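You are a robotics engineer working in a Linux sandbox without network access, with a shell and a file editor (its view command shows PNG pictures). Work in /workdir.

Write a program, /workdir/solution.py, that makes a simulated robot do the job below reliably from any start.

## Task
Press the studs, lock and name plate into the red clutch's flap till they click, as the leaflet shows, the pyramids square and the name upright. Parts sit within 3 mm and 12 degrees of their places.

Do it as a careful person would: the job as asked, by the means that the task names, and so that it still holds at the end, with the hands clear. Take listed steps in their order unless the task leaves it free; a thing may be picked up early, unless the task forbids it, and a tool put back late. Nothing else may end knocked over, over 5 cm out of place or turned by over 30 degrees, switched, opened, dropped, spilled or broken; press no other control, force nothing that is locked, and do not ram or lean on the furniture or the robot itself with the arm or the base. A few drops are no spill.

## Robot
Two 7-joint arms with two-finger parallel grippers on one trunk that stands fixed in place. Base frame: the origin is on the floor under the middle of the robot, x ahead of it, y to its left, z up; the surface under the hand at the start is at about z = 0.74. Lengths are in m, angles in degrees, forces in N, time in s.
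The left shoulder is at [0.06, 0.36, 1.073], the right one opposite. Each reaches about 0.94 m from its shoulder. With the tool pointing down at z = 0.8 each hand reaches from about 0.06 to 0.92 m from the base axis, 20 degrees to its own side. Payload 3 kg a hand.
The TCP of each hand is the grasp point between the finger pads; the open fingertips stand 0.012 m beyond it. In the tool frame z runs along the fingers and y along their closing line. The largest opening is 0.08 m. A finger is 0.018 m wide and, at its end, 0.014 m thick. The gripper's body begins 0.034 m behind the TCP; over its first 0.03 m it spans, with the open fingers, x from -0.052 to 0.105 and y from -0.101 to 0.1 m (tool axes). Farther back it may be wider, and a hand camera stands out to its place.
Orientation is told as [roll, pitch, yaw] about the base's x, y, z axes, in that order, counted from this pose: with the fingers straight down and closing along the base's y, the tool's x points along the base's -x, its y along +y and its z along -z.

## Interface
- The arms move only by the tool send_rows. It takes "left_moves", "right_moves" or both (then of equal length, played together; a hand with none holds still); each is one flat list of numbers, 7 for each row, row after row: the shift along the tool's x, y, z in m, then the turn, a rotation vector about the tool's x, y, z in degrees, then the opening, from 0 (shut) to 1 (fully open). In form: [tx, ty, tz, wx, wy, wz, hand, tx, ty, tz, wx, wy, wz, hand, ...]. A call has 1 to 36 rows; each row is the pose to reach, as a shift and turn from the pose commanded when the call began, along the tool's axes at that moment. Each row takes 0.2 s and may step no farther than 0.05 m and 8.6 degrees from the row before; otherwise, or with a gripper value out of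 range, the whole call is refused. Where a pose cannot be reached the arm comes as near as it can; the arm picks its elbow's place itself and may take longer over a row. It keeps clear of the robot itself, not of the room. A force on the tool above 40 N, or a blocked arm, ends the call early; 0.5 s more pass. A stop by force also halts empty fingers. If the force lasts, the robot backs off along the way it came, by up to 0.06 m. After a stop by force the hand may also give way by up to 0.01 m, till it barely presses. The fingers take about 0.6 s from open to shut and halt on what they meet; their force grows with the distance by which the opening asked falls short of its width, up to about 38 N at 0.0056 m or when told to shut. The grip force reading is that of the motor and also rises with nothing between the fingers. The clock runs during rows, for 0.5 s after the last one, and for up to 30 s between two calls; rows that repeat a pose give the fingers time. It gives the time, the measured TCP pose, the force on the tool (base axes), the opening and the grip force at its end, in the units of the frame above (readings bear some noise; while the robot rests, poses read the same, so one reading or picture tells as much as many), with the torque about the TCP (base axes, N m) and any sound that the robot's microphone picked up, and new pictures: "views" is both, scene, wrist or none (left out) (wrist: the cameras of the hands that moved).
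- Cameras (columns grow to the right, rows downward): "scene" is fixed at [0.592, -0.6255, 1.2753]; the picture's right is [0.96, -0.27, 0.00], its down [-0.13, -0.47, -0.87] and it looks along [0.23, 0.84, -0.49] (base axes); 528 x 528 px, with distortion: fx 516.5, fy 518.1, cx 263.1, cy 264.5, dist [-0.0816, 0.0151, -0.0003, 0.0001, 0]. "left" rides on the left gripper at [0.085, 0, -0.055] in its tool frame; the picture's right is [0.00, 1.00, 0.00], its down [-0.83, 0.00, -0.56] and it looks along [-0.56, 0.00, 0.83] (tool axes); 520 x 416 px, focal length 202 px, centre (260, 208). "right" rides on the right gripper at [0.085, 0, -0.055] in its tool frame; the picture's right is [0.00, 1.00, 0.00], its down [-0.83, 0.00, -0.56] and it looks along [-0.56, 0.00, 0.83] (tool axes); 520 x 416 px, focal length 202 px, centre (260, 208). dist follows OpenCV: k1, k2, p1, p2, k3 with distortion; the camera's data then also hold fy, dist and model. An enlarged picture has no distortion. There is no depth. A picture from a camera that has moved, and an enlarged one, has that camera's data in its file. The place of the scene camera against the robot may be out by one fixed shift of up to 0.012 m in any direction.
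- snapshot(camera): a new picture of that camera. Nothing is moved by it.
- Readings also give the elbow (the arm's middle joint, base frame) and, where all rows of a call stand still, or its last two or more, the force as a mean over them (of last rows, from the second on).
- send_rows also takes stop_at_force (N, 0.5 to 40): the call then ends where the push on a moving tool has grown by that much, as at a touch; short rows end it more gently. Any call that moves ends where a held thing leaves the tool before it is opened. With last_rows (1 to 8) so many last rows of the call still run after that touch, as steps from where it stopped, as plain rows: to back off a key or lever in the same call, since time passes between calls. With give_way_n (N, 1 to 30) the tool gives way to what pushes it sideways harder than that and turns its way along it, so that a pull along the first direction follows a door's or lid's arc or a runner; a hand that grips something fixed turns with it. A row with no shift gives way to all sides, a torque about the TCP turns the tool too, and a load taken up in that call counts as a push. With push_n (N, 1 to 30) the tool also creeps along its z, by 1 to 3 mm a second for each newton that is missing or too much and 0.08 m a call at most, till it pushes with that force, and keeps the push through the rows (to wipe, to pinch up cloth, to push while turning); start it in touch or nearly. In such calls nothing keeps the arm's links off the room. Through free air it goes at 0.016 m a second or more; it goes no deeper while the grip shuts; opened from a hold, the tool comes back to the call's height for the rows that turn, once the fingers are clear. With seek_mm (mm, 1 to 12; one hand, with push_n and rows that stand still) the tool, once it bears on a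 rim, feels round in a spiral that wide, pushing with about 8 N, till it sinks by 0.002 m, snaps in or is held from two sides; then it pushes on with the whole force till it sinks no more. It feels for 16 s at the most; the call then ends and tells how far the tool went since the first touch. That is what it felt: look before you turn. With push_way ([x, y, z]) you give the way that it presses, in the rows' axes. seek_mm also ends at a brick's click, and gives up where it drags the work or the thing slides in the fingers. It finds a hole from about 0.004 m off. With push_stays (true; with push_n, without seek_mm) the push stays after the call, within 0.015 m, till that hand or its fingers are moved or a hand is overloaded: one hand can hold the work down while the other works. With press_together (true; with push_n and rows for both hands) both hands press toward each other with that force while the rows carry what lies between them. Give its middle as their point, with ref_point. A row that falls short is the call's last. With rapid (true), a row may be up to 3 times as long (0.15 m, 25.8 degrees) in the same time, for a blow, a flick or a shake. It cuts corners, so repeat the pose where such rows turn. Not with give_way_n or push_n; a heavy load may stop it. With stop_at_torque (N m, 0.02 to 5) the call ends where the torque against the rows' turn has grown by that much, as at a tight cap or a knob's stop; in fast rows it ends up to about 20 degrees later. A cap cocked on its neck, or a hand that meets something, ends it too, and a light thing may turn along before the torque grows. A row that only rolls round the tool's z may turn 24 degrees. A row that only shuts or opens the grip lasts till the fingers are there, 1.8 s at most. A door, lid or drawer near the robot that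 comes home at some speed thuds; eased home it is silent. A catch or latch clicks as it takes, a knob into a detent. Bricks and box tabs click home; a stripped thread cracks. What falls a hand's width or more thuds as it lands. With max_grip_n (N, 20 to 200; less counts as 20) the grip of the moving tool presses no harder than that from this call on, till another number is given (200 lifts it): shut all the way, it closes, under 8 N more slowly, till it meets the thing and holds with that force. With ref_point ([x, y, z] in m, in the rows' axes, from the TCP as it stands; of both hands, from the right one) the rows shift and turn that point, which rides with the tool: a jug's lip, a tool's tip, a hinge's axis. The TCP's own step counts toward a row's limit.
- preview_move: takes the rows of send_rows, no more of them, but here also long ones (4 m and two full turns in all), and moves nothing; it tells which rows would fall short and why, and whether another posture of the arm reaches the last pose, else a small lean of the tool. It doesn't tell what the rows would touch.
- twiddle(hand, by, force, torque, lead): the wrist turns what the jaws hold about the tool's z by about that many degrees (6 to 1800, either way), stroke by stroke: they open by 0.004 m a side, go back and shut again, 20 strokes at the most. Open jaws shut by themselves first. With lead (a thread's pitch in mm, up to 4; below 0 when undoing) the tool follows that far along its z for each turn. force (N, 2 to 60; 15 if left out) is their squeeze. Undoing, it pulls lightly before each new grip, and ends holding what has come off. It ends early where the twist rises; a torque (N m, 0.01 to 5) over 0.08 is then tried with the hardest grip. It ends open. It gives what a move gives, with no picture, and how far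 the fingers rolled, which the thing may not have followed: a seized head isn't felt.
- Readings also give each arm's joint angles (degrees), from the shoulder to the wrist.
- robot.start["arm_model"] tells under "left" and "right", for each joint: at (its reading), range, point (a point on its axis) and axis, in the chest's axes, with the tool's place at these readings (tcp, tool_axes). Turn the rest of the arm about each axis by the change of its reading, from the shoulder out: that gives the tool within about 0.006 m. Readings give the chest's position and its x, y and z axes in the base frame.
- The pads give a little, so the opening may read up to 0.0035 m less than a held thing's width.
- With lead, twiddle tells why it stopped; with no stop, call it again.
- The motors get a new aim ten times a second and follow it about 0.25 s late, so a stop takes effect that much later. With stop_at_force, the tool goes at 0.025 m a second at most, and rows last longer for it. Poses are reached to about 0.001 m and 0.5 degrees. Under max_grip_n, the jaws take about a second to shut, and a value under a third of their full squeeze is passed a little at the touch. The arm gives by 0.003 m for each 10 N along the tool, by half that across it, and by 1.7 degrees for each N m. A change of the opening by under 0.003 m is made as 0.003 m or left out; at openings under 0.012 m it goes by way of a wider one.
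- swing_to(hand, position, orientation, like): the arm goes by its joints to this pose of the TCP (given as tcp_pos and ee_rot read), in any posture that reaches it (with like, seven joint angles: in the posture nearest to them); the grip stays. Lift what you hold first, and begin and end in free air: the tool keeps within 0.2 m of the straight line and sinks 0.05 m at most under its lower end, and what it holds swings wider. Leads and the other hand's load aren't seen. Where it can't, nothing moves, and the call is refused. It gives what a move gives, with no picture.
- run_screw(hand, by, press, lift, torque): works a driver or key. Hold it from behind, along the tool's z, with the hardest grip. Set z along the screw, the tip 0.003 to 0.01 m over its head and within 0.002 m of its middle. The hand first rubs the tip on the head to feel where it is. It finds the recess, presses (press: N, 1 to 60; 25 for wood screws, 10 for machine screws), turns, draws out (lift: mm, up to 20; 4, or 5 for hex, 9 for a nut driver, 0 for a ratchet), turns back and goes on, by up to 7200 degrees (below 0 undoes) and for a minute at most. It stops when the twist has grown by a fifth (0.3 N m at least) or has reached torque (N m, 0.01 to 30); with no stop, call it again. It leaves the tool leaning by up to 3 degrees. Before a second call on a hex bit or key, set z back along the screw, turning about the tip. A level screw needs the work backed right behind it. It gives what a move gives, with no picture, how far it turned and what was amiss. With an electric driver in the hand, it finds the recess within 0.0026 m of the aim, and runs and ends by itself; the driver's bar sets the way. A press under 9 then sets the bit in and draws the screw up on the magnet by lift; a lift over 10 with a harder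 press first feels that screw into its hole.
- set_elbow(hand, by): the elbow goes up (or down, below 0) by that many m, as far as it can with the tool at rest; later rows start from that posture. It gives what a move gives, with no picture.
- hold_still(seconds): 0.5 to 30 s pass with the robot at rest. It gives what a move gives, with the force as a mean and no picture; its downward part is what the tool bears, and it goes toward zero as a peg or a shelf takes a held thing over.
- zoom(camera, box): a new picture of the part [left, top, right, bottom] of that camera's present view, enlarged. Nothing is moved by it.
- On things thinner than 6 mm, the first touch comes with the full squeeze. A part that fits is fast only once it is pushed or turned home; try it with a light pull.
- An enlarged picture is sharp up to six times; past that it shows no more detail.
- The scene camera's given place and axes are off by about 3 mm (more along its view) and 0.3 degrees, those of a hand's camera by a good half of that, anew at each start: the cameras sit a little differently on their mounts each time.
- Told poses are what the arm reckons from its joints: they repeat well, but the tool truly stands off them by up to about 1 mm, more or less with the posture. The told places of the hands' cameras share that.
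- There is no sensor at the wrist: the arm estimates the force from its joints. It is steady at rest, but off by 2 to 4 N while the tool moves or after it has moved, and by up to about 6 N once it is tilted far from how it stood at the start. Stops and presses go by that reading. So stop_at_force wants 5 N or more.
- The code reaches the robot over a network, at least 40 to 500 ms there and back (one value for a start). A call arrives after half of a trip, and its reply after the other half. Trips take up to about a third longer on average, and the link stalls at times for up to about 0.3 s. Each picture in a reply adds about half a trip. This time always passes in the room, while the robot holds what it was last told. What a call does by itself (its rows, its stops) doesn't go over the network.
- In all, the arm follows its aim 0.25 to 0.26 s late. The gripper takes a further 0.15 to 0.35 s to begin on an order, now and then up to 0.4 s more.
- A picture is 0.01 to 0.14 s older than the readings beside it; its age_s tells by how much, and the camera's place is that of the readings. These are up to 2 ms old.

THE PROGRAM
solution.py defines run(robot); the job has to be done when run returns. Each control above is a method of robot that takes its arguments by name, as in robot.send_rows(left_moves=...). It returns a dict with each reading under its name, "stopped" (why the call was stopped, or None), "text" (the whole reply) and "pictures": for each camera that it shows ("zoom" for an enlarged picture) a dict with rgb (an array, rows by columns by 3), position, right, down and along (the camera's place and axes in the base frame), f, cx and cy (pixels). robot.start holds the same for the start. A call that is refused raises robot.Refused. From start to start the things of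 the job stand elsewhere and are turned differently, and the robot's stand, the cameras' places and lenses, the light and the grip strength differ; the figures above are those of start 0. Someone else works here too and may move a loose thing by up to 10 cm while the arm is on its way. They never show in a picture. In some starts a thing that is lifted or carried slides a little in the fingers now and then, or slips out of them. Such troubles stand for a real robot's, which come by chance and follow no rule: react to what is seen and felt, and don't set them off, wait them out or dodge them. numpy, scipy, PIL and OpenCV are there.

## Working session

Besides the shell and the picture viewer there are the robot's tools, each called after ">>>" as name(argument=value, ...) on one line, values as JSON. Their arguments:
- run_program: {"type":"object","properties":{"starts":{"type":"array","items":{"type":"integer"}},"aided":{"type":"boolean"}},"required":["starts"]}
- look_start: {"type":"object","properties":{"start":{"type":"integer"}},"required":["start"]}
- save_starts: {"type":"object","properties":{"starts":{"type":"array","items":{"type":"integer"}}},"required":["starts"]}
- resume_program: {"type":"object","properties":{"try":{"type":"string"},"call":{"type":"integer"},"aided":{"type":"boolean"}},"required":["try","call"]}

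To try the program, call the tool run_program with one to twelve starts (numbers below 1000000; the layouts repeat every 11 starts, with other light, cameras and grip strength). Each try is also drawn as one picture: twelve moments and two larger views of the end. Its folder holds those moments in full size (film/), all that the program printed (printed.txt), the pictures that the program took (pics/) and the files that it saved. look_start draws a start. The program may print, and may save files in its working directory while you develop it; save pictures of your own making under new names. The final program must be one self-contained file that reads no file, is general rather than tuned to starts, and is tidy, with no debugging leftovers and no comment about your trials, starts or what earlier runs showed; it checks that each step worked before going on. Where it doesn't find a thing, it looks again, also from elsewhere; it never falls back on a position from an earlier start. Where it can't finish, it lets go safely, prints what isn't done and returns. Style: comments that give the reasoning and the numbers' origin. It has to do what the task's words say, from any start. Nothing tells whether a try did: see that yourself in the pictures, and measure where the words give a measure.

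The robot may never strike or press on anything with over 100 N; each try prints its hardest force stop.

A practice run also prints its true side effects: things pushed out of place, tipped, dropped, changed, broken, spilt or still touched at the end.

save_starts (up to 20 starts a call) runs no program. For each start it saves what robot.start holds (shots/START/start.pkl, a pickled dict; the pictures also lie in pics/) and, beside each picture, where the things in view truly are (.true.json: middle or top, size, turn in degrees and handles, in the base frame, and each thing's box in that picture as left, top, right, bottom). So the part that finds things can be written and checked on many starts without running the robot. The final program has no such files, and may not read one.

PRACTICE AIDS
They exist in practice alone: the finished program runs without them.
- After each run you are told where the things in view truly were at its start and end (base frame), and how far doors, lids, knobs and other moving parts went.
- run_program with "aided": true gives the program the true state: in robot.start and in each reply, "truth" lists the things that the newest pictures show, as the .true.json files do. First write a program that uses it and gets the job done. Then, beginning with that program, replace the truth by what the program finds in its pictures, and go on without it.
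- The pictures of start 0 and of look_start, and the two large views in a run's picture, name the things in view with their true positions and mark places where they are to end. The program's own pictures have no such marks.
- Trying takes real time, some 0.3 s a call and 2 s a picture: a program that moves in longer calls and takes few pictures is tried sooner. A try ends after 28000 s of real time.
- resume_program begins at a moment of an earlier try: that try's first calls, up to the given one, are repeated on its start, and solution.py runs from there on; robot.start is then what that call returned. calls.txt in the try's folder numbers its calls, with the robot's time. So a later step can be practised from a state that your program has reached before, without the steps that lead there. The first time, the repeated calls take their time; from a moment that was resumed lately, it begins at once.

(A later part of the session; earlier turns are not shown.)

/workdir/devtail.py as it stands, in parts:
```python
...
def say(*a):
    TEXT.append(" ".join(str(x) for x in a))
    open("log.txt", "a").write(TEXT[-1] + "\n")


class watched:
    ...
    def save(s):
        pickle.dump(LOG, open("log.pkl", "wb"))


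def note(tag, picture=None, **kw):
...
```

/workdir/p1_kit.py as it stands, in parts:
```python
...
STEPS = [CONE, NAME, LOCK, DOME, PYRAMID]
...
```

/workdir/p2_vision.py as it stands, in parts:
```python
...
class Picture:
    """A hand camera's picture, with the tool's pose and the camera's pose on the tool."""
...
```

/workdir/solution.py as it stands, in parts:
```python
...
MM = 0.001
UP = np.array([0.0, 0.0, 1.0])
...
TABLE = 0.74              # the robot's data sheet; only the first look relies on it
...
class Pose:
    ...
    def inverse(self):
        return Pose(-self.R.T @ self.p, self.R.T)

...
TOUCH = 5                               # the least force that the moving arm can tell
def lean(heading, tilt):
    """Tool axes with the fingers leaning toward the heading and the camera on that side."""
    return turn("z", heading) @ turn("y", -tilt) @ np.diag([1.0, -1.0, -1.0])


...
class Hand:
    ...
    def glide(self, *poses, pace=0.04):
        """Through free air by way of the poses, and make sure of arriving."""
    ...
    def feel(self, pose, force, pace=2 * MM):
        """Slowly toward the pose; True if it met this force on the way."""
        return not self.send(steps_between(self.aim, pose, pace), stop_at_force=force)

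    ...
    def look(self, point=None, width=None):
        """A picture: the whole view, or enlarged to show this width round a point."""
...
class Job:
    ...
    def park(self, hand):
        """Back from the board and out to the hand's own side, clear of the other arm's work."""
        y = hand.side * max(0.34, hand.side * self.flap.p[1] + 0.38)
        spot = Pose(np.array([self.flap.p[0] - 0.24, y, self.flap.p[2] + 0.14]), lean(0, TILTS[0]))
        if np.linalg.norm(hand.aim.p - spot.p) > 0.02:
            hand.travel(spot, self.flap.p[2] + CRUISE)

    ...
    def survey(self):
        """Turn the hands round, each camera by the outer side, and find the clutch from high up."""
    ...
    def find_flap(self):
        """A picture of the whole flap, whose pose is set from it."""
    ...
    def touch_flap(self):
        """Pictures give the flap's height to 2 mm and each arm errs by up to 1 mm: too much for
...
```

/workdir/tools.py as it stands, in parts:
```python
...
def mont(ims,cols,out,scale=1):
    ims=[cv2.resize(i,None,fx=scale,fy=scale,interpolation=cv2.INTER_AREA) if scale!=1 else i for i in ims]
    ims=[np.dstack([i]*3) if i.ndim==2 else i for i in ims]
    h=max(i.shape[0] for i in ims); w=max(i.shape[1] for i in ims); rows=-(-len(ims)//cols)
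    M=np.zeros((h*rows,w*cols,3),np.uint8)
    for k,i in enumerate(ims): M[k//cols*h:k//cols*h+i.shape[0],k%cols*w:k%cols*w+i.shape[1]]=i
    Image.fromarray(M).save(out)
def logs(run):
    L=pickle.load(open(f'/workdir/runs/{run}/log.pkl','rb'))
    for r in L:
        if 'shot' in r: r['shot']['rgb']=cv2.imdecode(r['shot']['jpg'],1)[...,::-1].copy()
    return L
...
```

View /workdir/v/ly_018_start6.png

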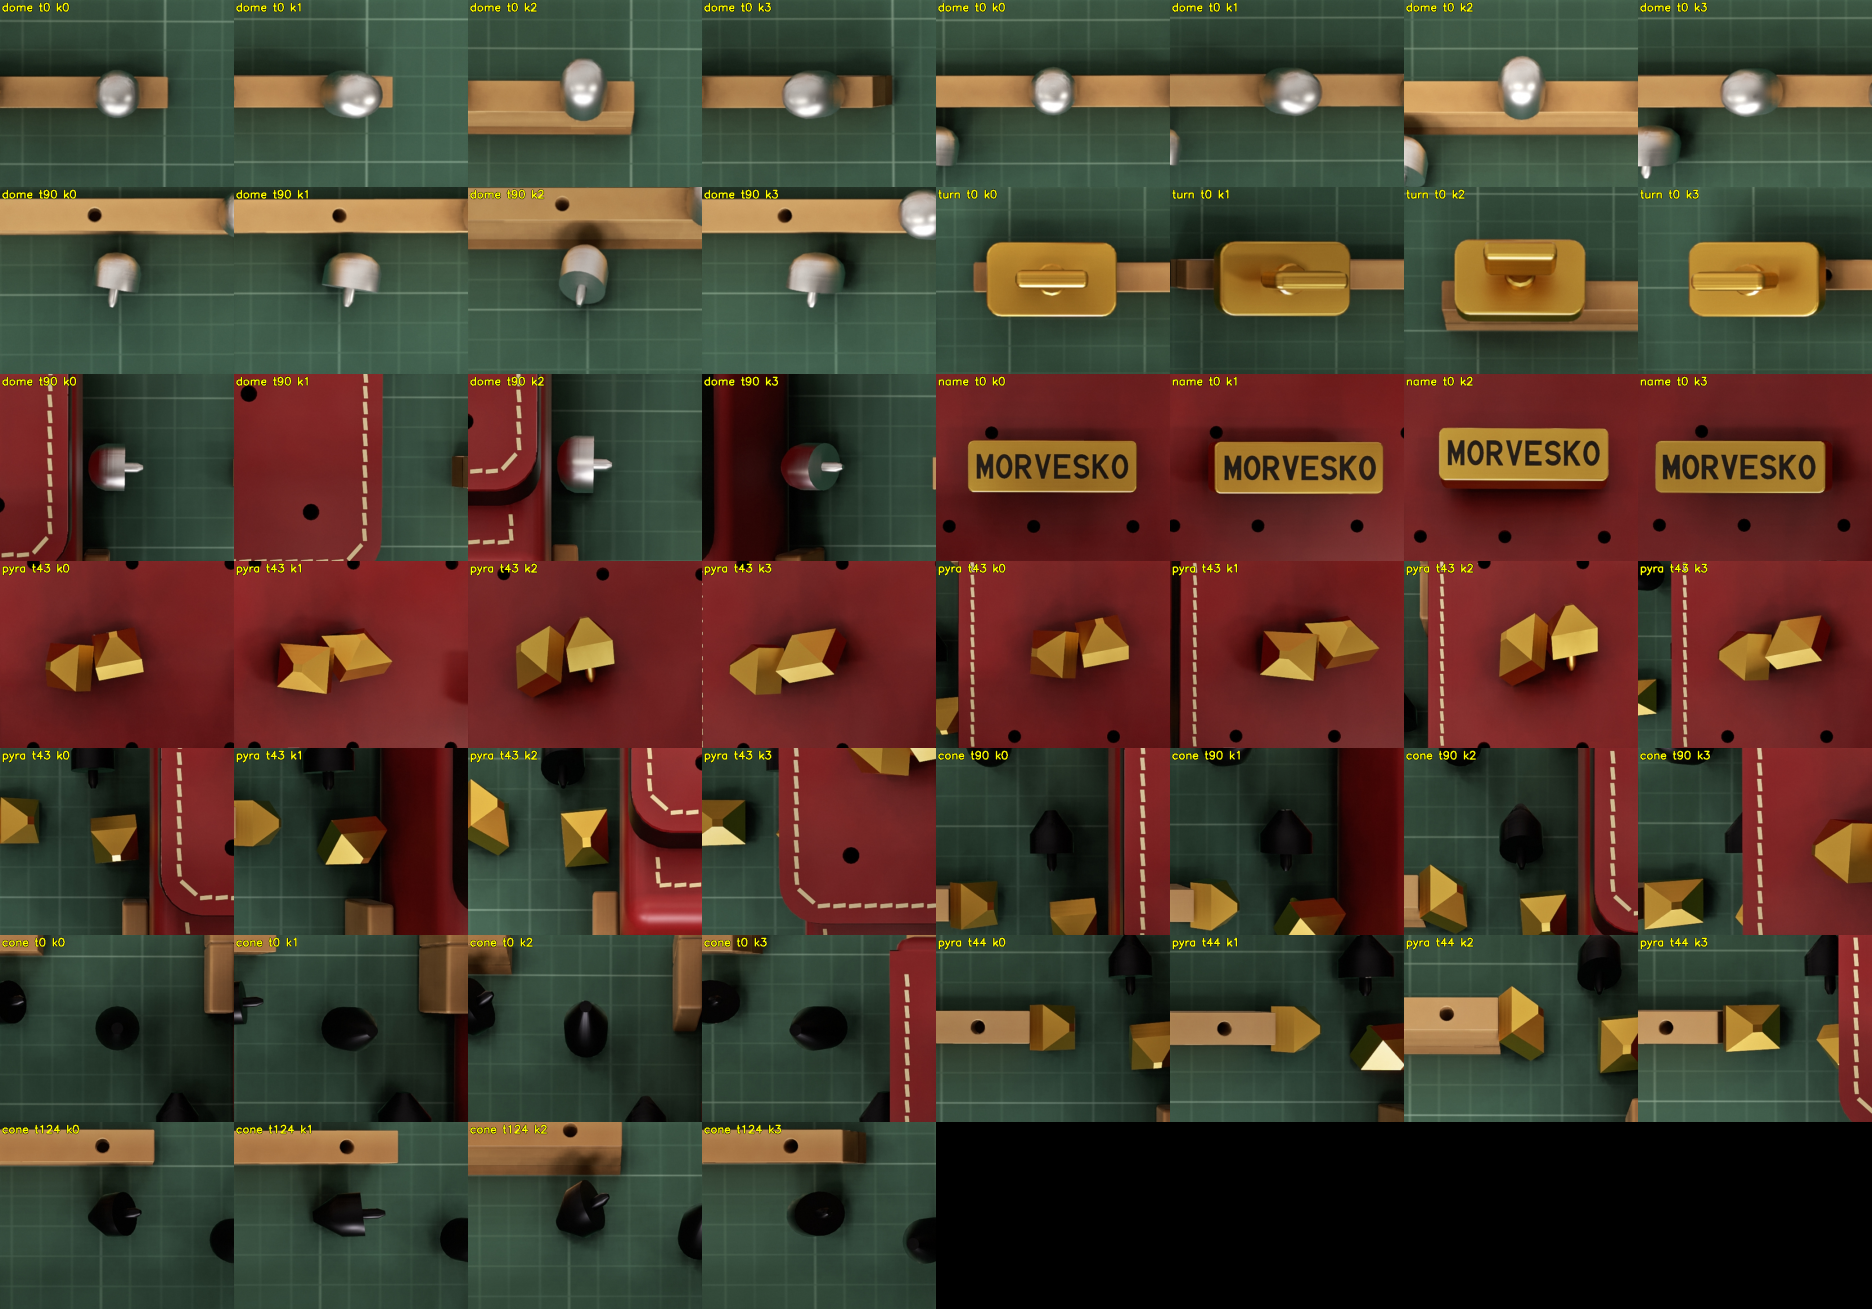

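View /workdir/v/ly_017_start2.png

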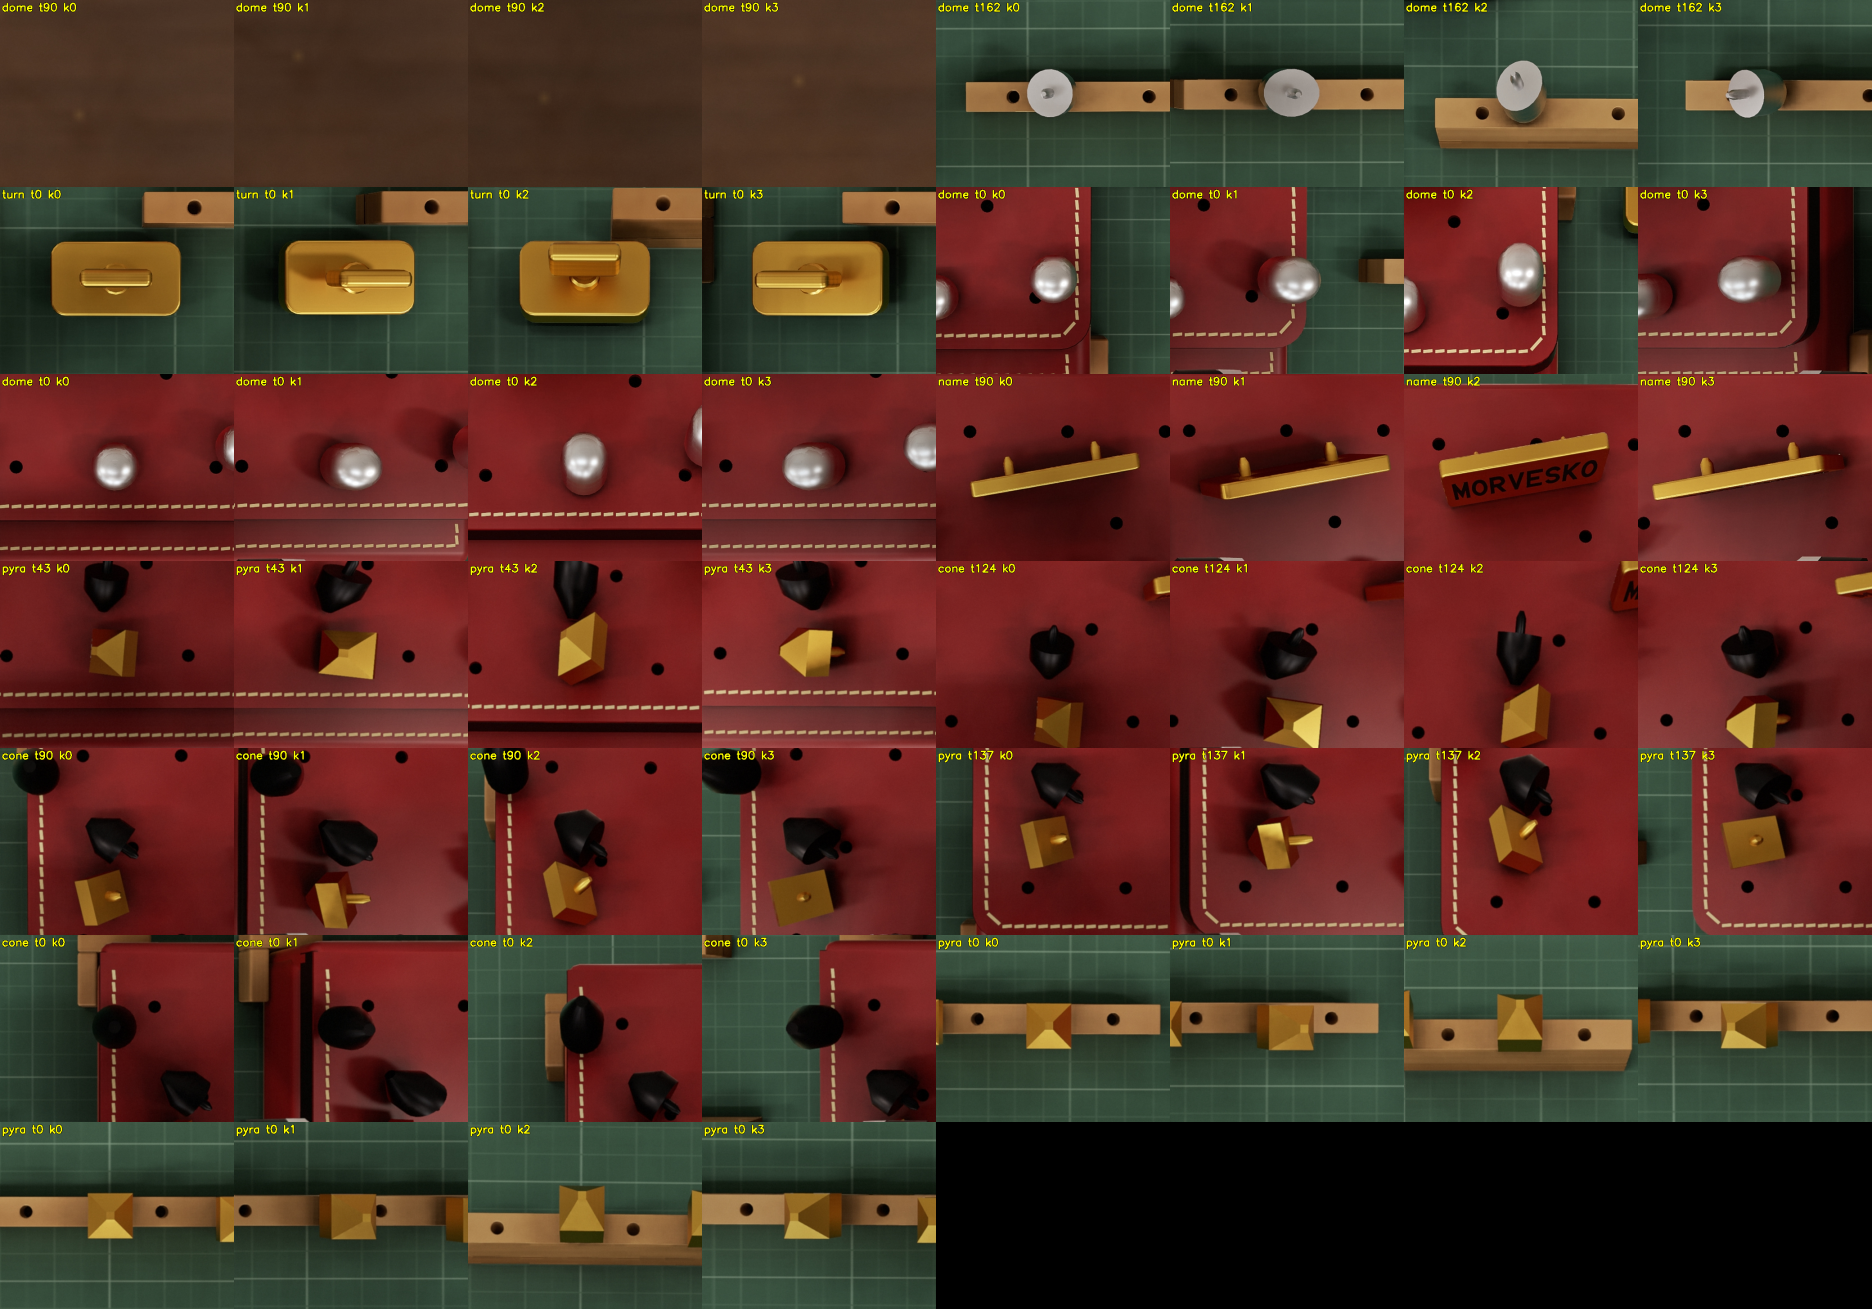

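View /workdir/v/ly_020_start9.png

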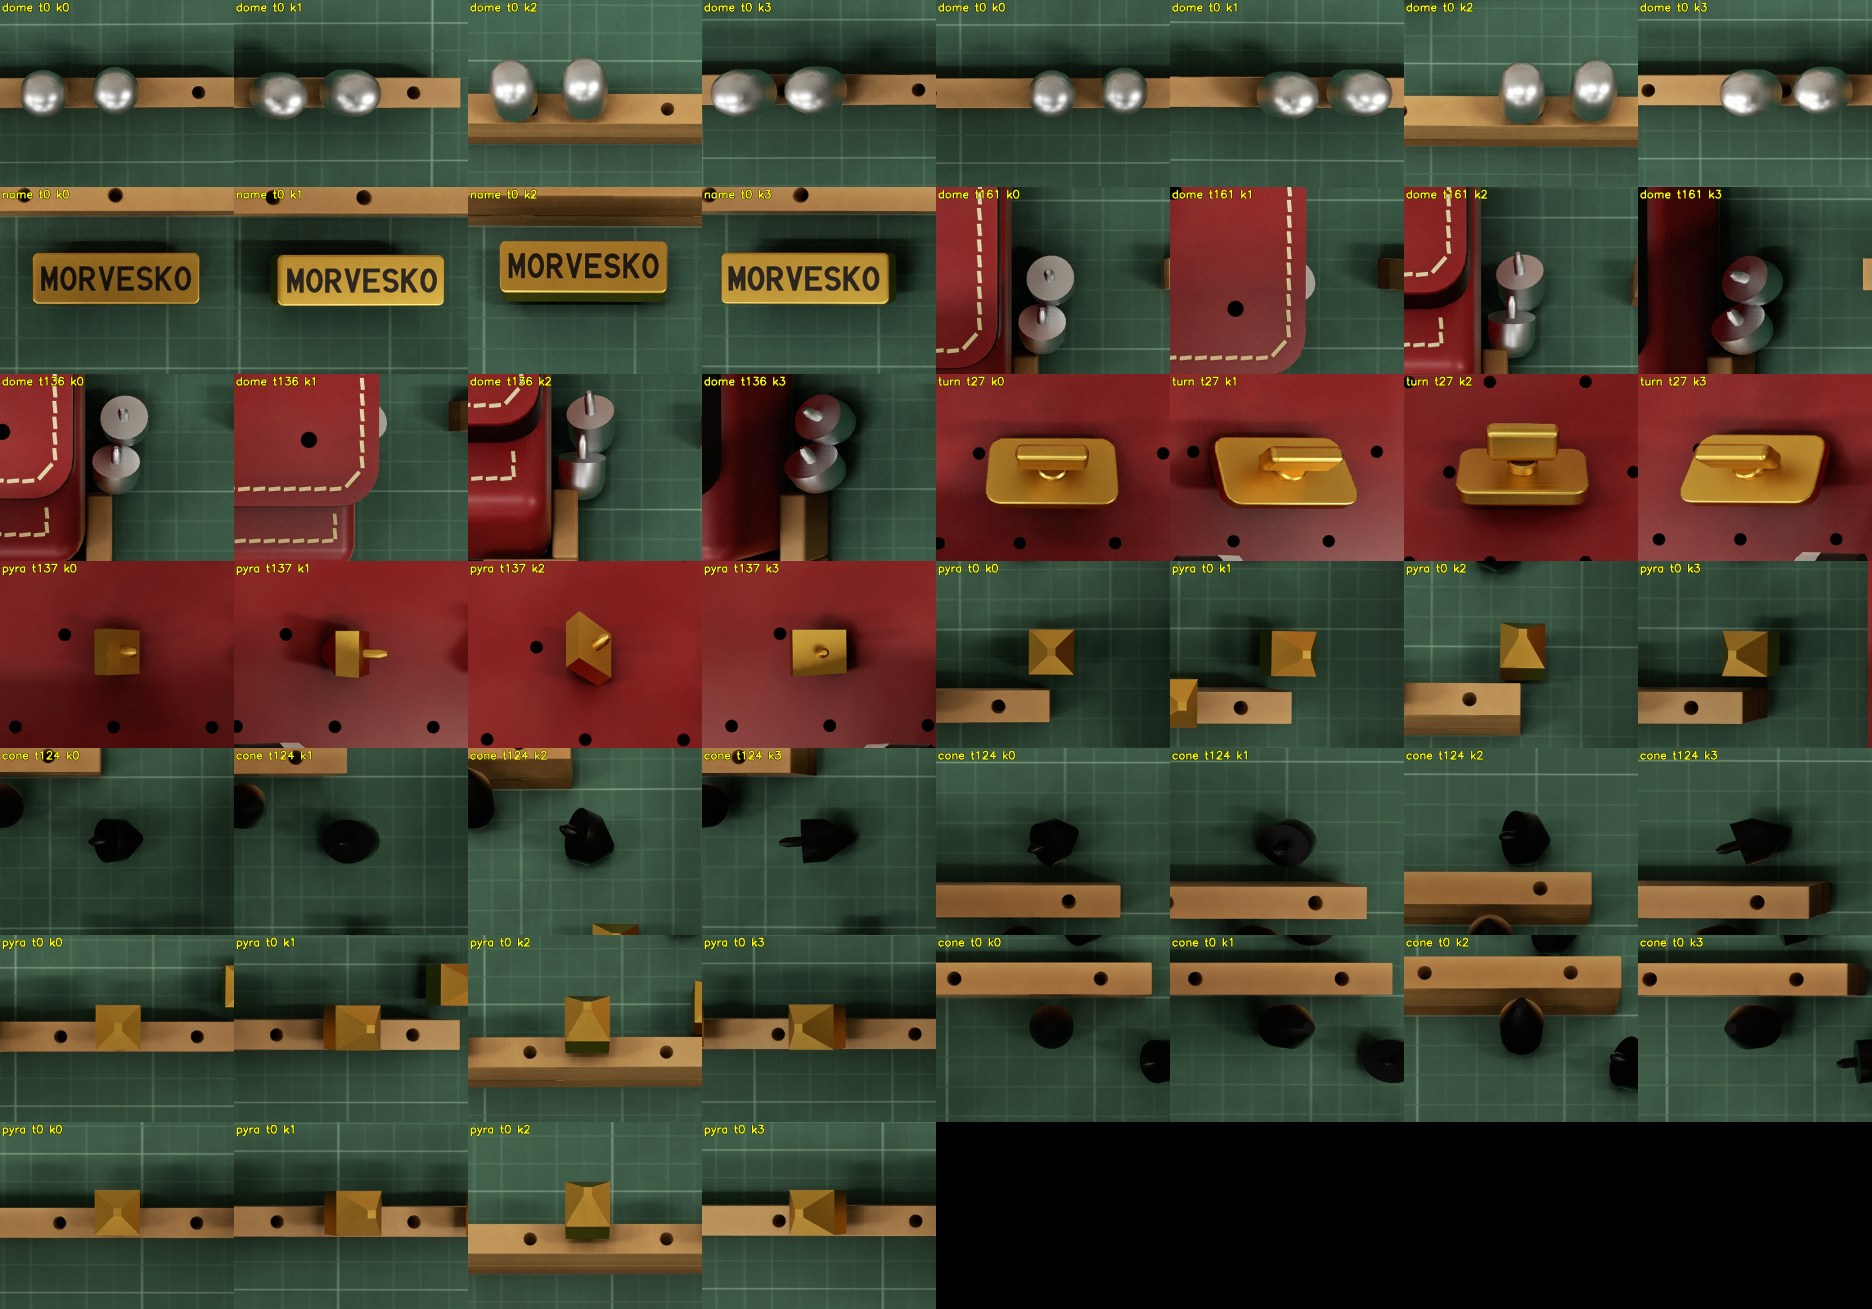

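View /workdir/runs/021_start102/film.png

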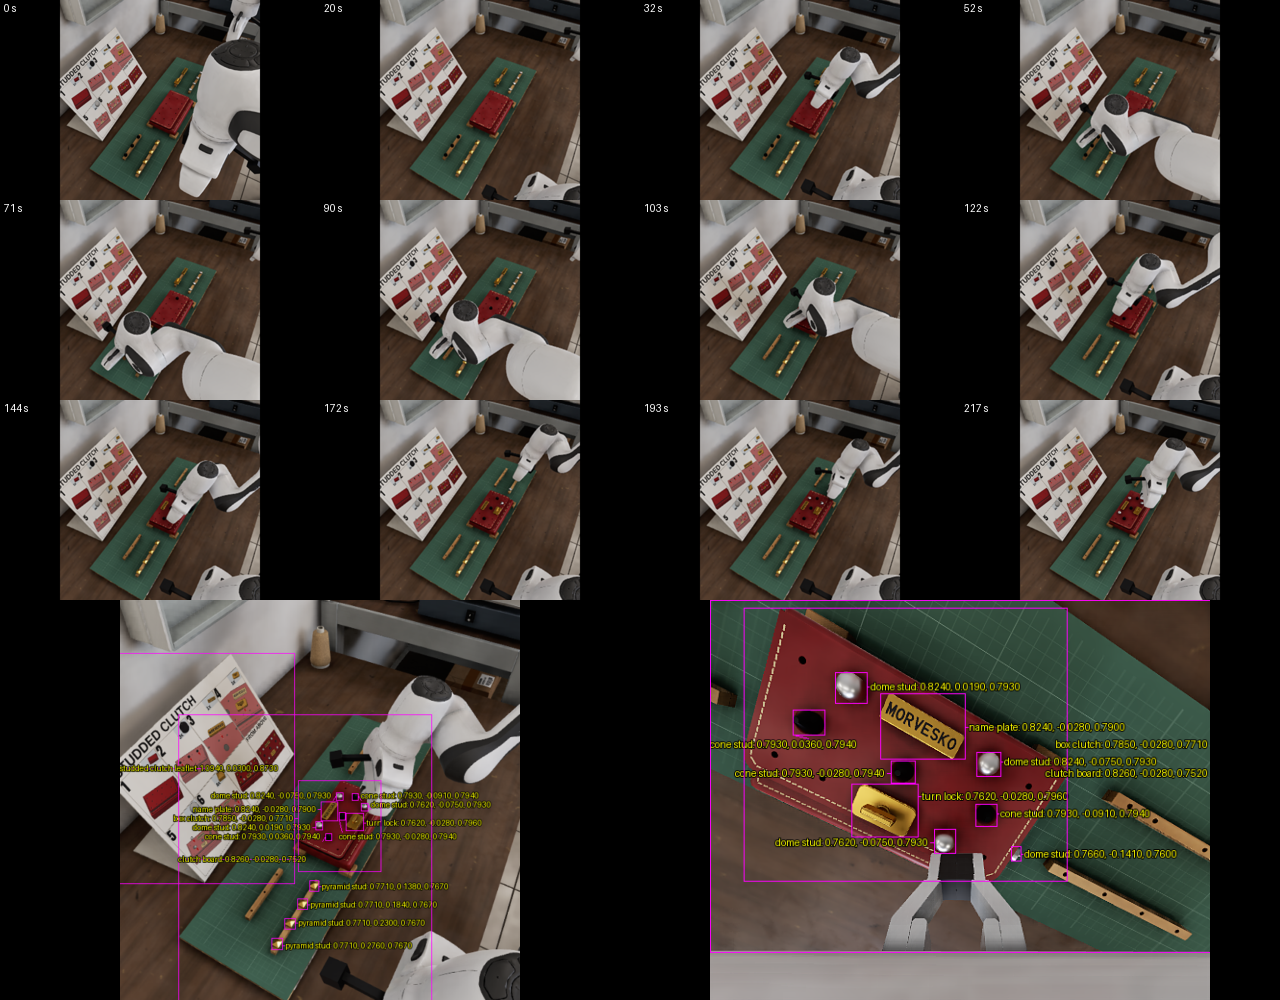

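```bash
cd /workdir && cat > exp9.py <<'EOF'


def run(robot):
    robot = watched(robot); job = Job(robot)
    job.survey(); job.find_flap(); job.touch_flap()
    for hand in job.hands: job.park(hand)
    for hand in job.hands:
        s = hand.side
        note("table", hand.look())
        spot = np.array([0.56, s * 0.33, TABLE])
        hand.gap = 0.014
        for heading, tilt in [(0, 0), (0, 40), (0, 50), (0, 60), (0, 70), (0, 80), (0, 0), (90, 0), (90, -25), (90, -32), (90, -40), (90, -50), (90, 0), (90, 55), (90, 0), (180, 0), (180, -30), (180, 30), (180, 0), (250, 0), (250, 50), (250, -30), (250, 0), (180, 0), (90, 0), (0, 0)]:
            R = lean(s * heading, tilt)
            try:
                hand.glide(Pose(spot + 0.075 * UP, R))
                j = robot.last[hand.name + "_joint angles"]
                if tilt or heading == 0:
                    hit = hand.feel(Pose(spot + 0.005 * UP, R), TOUCH, 4 * MM)
                    say(hand.name, heading, tilt, hit, "h", round((hand.tool.p[2] - TABLE) * 1000, 1), j)
                    hand.glide(Pose(spot + 0.075 * UP, R))
                else:
                    say(hand.name, heading, tilt, j)
            except Trouble as t:
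                say(hand.name, heading, tilt, t); hand.aim = hand.tool
        job.park(hand)
        for goal in (Pose(np.array([0.8, s * 0.2, 0.8]), lean(0, 20)), Pose(np.array([0.9, s * 0.1, 0.8]), lean(0, 0)), Pose(np.array([0.7, s * 0.2, 0.8]), lean(-s * 90, 0))):
            change = hand.aim.inverse() * goal
            r = robot.preview_move(**{hand.name + "_moves": [float(v) for v in [*change.p, *Rotation.from_matrix(change.R).as_rotvec(degrees=True), 0.5]]})
            say({k: v for k, v in r.items() if k != "pictures"})
    say(robot.start["arm_model"]["left"])
    robot.save()
EOF
cat p[1-9]_*.py devtail.py exp9.py > solution.py
```

```text
(no output)
```

>>> run_program(starts=[2])

```text
start 2: the program ran to its end; ended at 309 s after 153 calls; force stops 2, the hardest at 40 N; side effects: none; picture: runs/022_start2/film.png
truly, at the start (base frame, m): pyramid stud middle [0.771, 0.326, 0.767], turned -90.0 degrees; pyramid stud middle [0.771, 0.28, 0.767], turned -90.0 degrees; pyramid stud middle [0.771, 0.234, 0.767], turned -90.0 degrees; pyramid stud middle [0.771, 0.188, 0.767], turned -90.0 degrees; dome stud middle [0.771, -0.144, 0.767], turned -90.0 degrees; dome stud middle [0.771, -0.19, 0.767], turned -90.0 degrees; dome stud middle [0.771, -0.236, 0.767], turned -90.0 degrees; dome stud middle [0.771, -0.282, 0.767], turned -90.0 degrees; cone stud middle [0.851, 0.293, 0.768], turned -90.0 degrees; cone stud middle [0.851, 0.247, 0.768], turned -90.0 degrees; cone stud middle [0.851, 0.201, 0.768], turned -90.0 degrees; turn lock middle [0.851, -0.167, 0.77], turned -90.0 degrees; name plate middle [0.851, -0.253, 0.764], turned -90.0 degrees
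truly, at the end (base frame, m): pyramid stud middle [0.771, 0.326, 0.767], turned -90.0 degrees; pyramid stud middle [0.771, 0.28, 0.767], turned -90.0 degrees; pyramid stud middle [0.771, 0.234, 0.767], turned -90.0 degrees; pyramid stud middle [0.771, 0.188, 0.767], turned -90.0 degrees; dome stud middle [0.771, -0.144, 0.767], turned -90.0 degrees; dome stud middle [0.771, -0.19, 0.767], turned -90.0 degrees; dome stud middle [0.771, -0.236, 0.767], turned -90.0 degrees; dome stud middle [0.771, -0.282, 0.767], turned -90.0 degrees; cone stud middle [0.851, 0.293, 0.768], turned -90.0 degrees; cone stud middle [0.851, 0.247, 0.768], turned -90.0 degrees; cone stud middle [0.851, 0.201, 0.768], turned -90.0 degrees; turn lock middle [0.851, -0.167, 0.77], turned -90.0 degrees; name plate middle [0.851, -0.253, 0.764], turned -90.0 degrees
```

```bash
cd /workdir && cut -c1-900 runs/022_start2/log.txt
```

```text
[9] 16.9 flap flap=[794.4  22.7 790.4]/-0.1 holes=15
[16] 31.9 heights seen=790.37 felt=[789.6 790.4]
[18] 35.2 table
left 0 0 True h 12.2 [-34.5, 24.8, 34.4, 135.2, -31.4, 27.7, -154.1]
left 0 40 True h 14.7 [-49.0, 30.0, 44.9, 136.3, -150.6, 21.6, -47.6]
   [26] 54.7 ['left hand out of reach, approached as far as the arm can: row 13 (row 13: joint 5 at its end (1 is at the shoulder); short by 0.005 m and 0.0 degrees)']
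left 0 50 False h 29.0 [-53.1, 31.2, 49.6, 141.0, -163.7, 33.6, -36.3]
   [29] 58.0 ['left hand out of reach, approached as far as the arm can: row 2 (row 2: joint 5 at its end (1 is at the shoulder); short by 0.0 m and 6.0 degrees)']
   [30] 59.0 ['left hand out of reach, approached as far as the arm can: row 2 (row 2: joint 5 at its end (1 is at the shoulder); short by 0.006 m and 0.0 degrees)']
left 0 60 False h 73.7 [-81.3, 64.3, 66.0, 145.6, -163.3, 48.3, -74.0]
   [32] 61.2 ['left hand out of reach, approached as far as the arm can: row 2 (row 2: joint 5 at its end (1 is at the shoulder); short by 0.033 m and 3.0 degrees)']
   [33] 62.0 ['left hand out of reach, approached as far as the arm can: row 1 (row 1: joint 5 at its end (1 is at the shoulder); short by 0.033 m and 3.0 degrees)']
left 0 60 the left hand does not get to [0.6 0.3 0.8]
   [34] 62.9 ['left hand out of reach, approached as far as the arm can: row 1 (row 1: joint 5 at its end (1 is at the shoulder); short by 0.017 m and 7.0 degrees)']
   [35] 63.7 ['left hand out of reach, approached as far as the arm can: row 1 (row 1: joint 5 at its end (1 is at the shoulder); short by 0.017 m and 7.0 degrees)']
   [36] 64.5 ['left hand out of reach, approached as far as the arm can: row 1 (row 1: joint 5 at its end (1 is at the shoulder); short by 0.017 m and 7.0 degrees)']
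left 0 70 the left hand does not get to [0.6 0.3 0.8]
   [37] 65.3 ['left hand out of reach, approached as far as the arm can: row 1 (row 1: joint 5 at its end (1 is at the shoulder); short by 0.011 m and 8.0 degrees)']
   [38] 66.1 ['left hand out of reach, approached as far as the arm can: row 1 (row 1: joint 5 at its end (1 is at the shoulder); short by 0.011 m and 8.0 degrees)']
   [39] 67.0 ['left hand out of reach, approached as far as the arm can: row 1 (row 1: joint 5 at its end (1 is at the shoulder); short by 0.011 m and 8.0 degrees)']
left 0 80 the left hand does not get to [0.6 0.3 0.8]
left 0 0 True h 11.6 [-68.1, 53.4, 68.1, 130.7, -70.6, 51.9, -131.7]
left 90 0 [-61.7, 42.8, 60.8, 131.8, -61.4, 42.7, -45.3]
left 90 -25 True h 14.3 [-76.1, 59.1, 65.9, 132.3, -51.4, 37.6, -64.3]
left 90 -32 True h 14.4 [-78.8, 64.1, 66.6, 131.7, -47.3, 38.1, -70.1]
left 90 -40 True h 23.0 [-82.1, 70.7, 67.3, 130.6, -42.9, 39.9, -76.6]
left 90 -50 True h 40.8 [-85.4, 78.2, 67.7, 129.3, -38.4, 42.2, -83.4]
left 90 0 [-59.9, 40.7, 58.9, 131.9, -58.9, 40.9, -46.8]
left 90 55 True h 16.4 [-19.7, 40.1, 41.1, 119.8, -74.7, 85.8, -21.1]
left 90 0 [-58.4, 39.1, 57.3, 132.4, -57.4, 39.1, -47.8]
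left 180 0 [-45.1, 29.2, 44.1, 134.2, -41.7, 30.8, 33.0]
left 180 -30 True h 14.6 [-34.8, 26.5, 29.3, 132.5, -129.4, 9.0, 116.2]
left 180 30 True h 14.5 [-48.2, 50.8, 55.9, 110.4, -37.3, 76.3, 29.0]
left 180 0 [-58.0, 38.6, 56.9, 132.3, -56.6, 39.0, 42.0]
left 250 0 [-47.8, 30.8, 46.8, 133.7, -44.6, 32.2, 104.4]
left 250 50 True h 14.0 [-71.9, 64.0, 62.6, 119.7, -15.6, 55.9, 69.9]
left 250 -30 True h 15.9 [48.1, 26.4, -39.4, 137.3, -38.0, 21.8, 117.9]
left 250 0 [25.1, 21.3, -19.5, 136.4, 16.7, 24.3, 61.5]
left 180 0 [10.4, 20.0, -6.2, 136.7, 5.1, 23.5, -0.2]
left 90 0 [-8.2, 20.4, 10.5, 136.5, -9.9, 23.6, -79.4]
   [80] 167.8 ['stopped in row 18 (left hand): the force on the tool passed its limit at 40 N (the readings are from after the stop); the commanded pose is now the measured one']
left 0 0 True h 12.2 [-27.3, 23.1, 27.7, 135.8, -25.1, 25.5, -158.5]
{'stopped': None, 'text': 'every row is in reach', 'every row is in reach': ''}
{'stopped': None, 'text': 'left hand would fall short: row 1 (row 1: the arm is stretched; short by 0.073 m and 3.0 degrees; no clear posture reaches the last pose from here)', 'left hand would fall short': 'row 1 (row 1: the arm is stretched; short by 0.073 m and 3.0 degrees; no clear posture reaches the last pose from here)'}
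{'stopped': None, 'text': 'left hand would fall short: row 1 (row 1: joint 7 at its end (1 is at the shoulder); short by 0.029 m and 9.0 degrees; another posture of the arm reaches the last pose)', 'left hand would fall short': 'row 1 (row 1: joint 7 at its end (1 is at the shoulder); short by 0.029 m and 9.0 degrees; another posture of the arm reaches the last pose)'}
[86] 170.9 table
right 0 0 True h 11.9 [-6.8, 20.1, 9.1, 136.7, -7.7, 23.8, -170.9]
   [91] 185.7 ['stopped in row 17 (right hand): the force on the tool passed its limit at 40 N (the readings are from after the stop); the commanded pose is now the measured one']
right 0 40 True h 14.8 [-70.5, 46.5, 62.1, 140.1, -141.7, 33.0, -72.5]
   [94] 191.5 ['right hand out of reach, approached as far as the arm can: row 13 (row 13: joint 5 at its end (1 is at the shoulder); short by 0.005 m and 0.0 degrees)']
right 0 50 False h 29.6 [-73.6, 50.7, 63.6, 143.3, -158.4, 40.9, -63.2]
   [97] 194.8 ['right hand out of reach, approached as far as the arm can: row 2 (row 2: joint 5 at its end (1 is at the shoulder); short by 0.0 m and 6.0 degrees)']
   [98] 195.8 ['right hand out of reach, approached as far as the arm can: row 2 (row 2: joint 5 at its end (1 is at the shoulder); short by 0.006 m and 0.0 degrees)']
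right 0 60 False h 73.7 [-81.4, 63.9, 66.0, 145.5, -163.7, 47.6, -73.1]
   [100] 198.0 ['right hand out of reach, approached as far as the arm can: row 2 (row 2: joint 5 at its end (1 is at the shoulder); short by 0.032 m and 3.0 degrees)']
   [101] 198.9 ['right hand out of reach, approached as far as the arm can: row 1 (row 1: joint 5 at its end (1 is at the shoulder); short by 0.032 m and 3.0 degrees)']
right 0 60 the right hand does not get to [ 0.6 -0.3  0.8]
   [102] 199.7 ['right hand out of reach, approached as far as the arm can: row 1 (row 1: joint 5 at its end (1 is at the shoulder); short by 0.016 m and 6.0 degrees)']
   [103] 200.5 ['right hand out of reach, approached as far as the arm can: row 1 (row 1: joint 5 at its end (1 is at the shoulder); short by 0.016 m and 6.0 degrees)']
   [104] 201.3 ['right hand out of reach, approached as far as the arm can: row 1 (row 1: joint 5 at its end (1 is at the shoulder); short by 0.016 m and 6.0 degrees)']
right 0 70 the right hand does not get to [ 0.6 -0.3  0.8]
   [105] 202.1 ['right hand out of reach, approached as far as the arm can: row 1 (row 1: joint 5 at its end (1 is at the shoulder); short by 0.011 m and 8.0 degrees)']
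   [106] 202.9 ['right hand out of reach, approached as far as the arm can: row 1 (row 1: joint 5 at its end (1 is at the shoulder); short by 0.011 m and 8.0 degrees)']
   [107] 203.8 ['right hand out of reach, approached as far as the arm can: row 1 (row 1: joint 5 at its end (1 is at the shoulder); short by 0.011 m and 8.0 degrees)']
right 0 80 the right hand does not get to [ 0.6 -0.3  0.8]
right 0 0 True h 12.0 [-69.2, 55.9, 69.6, 130.3, -72.6, 54.3, -131.1]
right 90 0 [-63.9, 46.0, 63.2, 131.3, -64.1, 45.4, -44.2]
right 90 -25 True h 14.6 [-77.3, 61.7, 67.2, 131.8, -54.1, 39.9, -62.4]
right 90 -32 True h 14.6 [-79.8, 65.9, 67.3, 131.6, -49.3, 39.2, -68.9]
right 90 -40 True h 23.2 [-82.5, 71.9, 67.8, 130.5, -44.9, 40.7, -75.0]
right 90 -50 True h 40.7 [-86.0, 79.7, 68.2, 129.0, -40.2, 43.1, -82.2]
right 90 0 [-62.8, 43.6, 61.6, 131.9, -62.2, 43.0, -45.4]
right 90 55 True h 16.1 [-22.6, 42.0, 44.6, 119.6, -76.5, 88.3, -20.7]
right 90 0 [-60.8, 41.6, 59.8, 131.9, -59.9, 41.6, -46.6]
right 180 0 [-49.4, 31.5, 48.4, 133.5, -45.8, 33.2, 35.5]
right 180 -30 True h 14.7 [-40.3, 27.8, 34.4, 133.4, -126.9, 11.1, 111.8]
right 180 30 True h 14.7 [-48.0, 50.5, 55.8, 110.4, -36.9, 76.3, 28.8]
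right 180 0 [-57.9, 38.3, 56.8, 132.3, -55.5, 38.8, 41.0]
right 250 0 [-47.2, 30.1, 46.1, 134.1, -43.9, 31.5, 103.9]
right 250 50 True h 14.2 [-71.3, 63.3, 62.3, 119.6, -14.9, 56.0, 69.5]
right 250 -30 True h 14.8 [48.3, 26.3, -39.6, 137.4, -38.0, 21.7, 117.9]
right 250 0 [24.0, 21.2, -18.5, 136.2, 16.0, 24.6, 62.0]
right 180 0 [9.5, 19.9, -5.5, 136.8, 4.5, 23.3, 0.4]
right 90 0 [-9.0, 20.3, 11.2, 136.5, -10.3, 23.9, -78.9]
right 0 0 True h 11.9 [-28.3, 23.1, 28.5, 135.9, -25.5, 25.7, -158.8]
{'stopped': None, 'text': 'every row is in reach', 'every row is in reach': ''}
{'stopped': None, 'text': 'right hand would fall short: row 1 (row 1: the arm is stretched; short by 0.072 m and 3.0 degrees; no clear posture reaches the last pose from here)', 'right hand would fall short': 'row 1 (row 1: the arm is stretched; short by 0.072 m and 3.0 degrees; no clear posture reaches the last pose from here)'}
{'stopped': None, 'text': 'right hand would fall short: row 1 (row 1: joint 7 at its end (1 is at the shoulder); short by 0.024 m and 9.0 degrees; another posture of the arm reaches the last pose)', 'right hand would fall short': 'row 1 (row 1: joint 7 at its end (1 is at the shoulder); short by 0.024 m and 9.0 degrees; another posture of the arm reaches the last pose)'}
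{'at': [-47.11, -17.31, 0.55, 147.33, 0.2, 49.98, -46.69], 'range': [[-164.0, 164.0], [-99.0, 99.0], [-164.0, 164.0], [6.0, 174.0], [-164.0, 164.0], [-33.0, 179.0], [-209.0, 119.0]], 'point': [[0.06, 0.36, 0.0], [0.06, 0.36, 0.0], [-0.004, 0.2911, 0.3017], [0.0502, 0.3483, 0.3262], [0.2884, 0.6008, 0.1425], [0.2884, 0.6008, 0.1425], [0.3487, 0.6649, 0.0355]], 'axis': [[0.0, 0.0, -1.0], [-0.7327, 0.6806, 0.0], [0.2025, 0.218, -0.9547], [-0.7264, 0.6872, 0.0028], [-0.525, -0.5576, 0.643], [-0.728, 0.6856, 0.0001], [0.0001, -0.0001, 1.0]], 'slides': [False, False, False, False, False, False, False], 'tcp': [0.3487, 0.6649, -0.0645], 'tool_axes': [[-1.0, -0.0005, 0.0001], [-0.0005, 1.0, 0.0001], [-0.0001, 0.0001, -1.0]]}
```

```bash
cd /workdir
cat > t3.py <<'EOF'
exec(open('p1_kit.py').read()); exec(open('p2_vision.py').read())
from tools import *
KIND={k.name:k for k in STEPS}
def pic(r): return Picture(r['shot'],Pose(*r['tool']),Pose(*r['mount']),r['opening'])
def cases():
    for run in ['017_start2','018_start6','019_start4','020_start9']:
        L=[r for r in logs(run) if r['tag']=='lying']
        for i in range(0,len(L),4):
            if L[i]['centre'][0]<1: yield run,L[i:i+4]
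if __name__=='__main__':
    for colour in ('gold','silver','black'):
        ims=[]
        for run,rs in cases():
            k=KIND[rs[0]['kind']]
            if k.colour!=colour or (rs[0]['tilt']==0 and len(ims)>8): continue
            for r in rs:
                p=pic(r); R,G,B=p.rgb.transpose(2,0,1)+3
                c=(slice(100,316),slice(152,368))
                if colour=='gold': f=np.clip(np.log(G/B)/1.4,0,1)
                elif colour=='silver': f=np.clip(1-np.log((p.rgb.max(2)+3)/(p.rgb.min(2)+3))/0.7,0,1)
                else: f=np.clip(1-p.rgb.max(2)/np.median(p.rgb.max(2)),0,1)
                ims+=[np.clip((r['shot']['rgb'][c]/255.)**0.7*255,0,255).astype(np.uint8),(f[c]*255).astype(np.uint8)]
        mont(ims[:144],16,f'v/m_{colour}.png',0.55)
EOF
python3 t3.py
```

```text
(no output)
```

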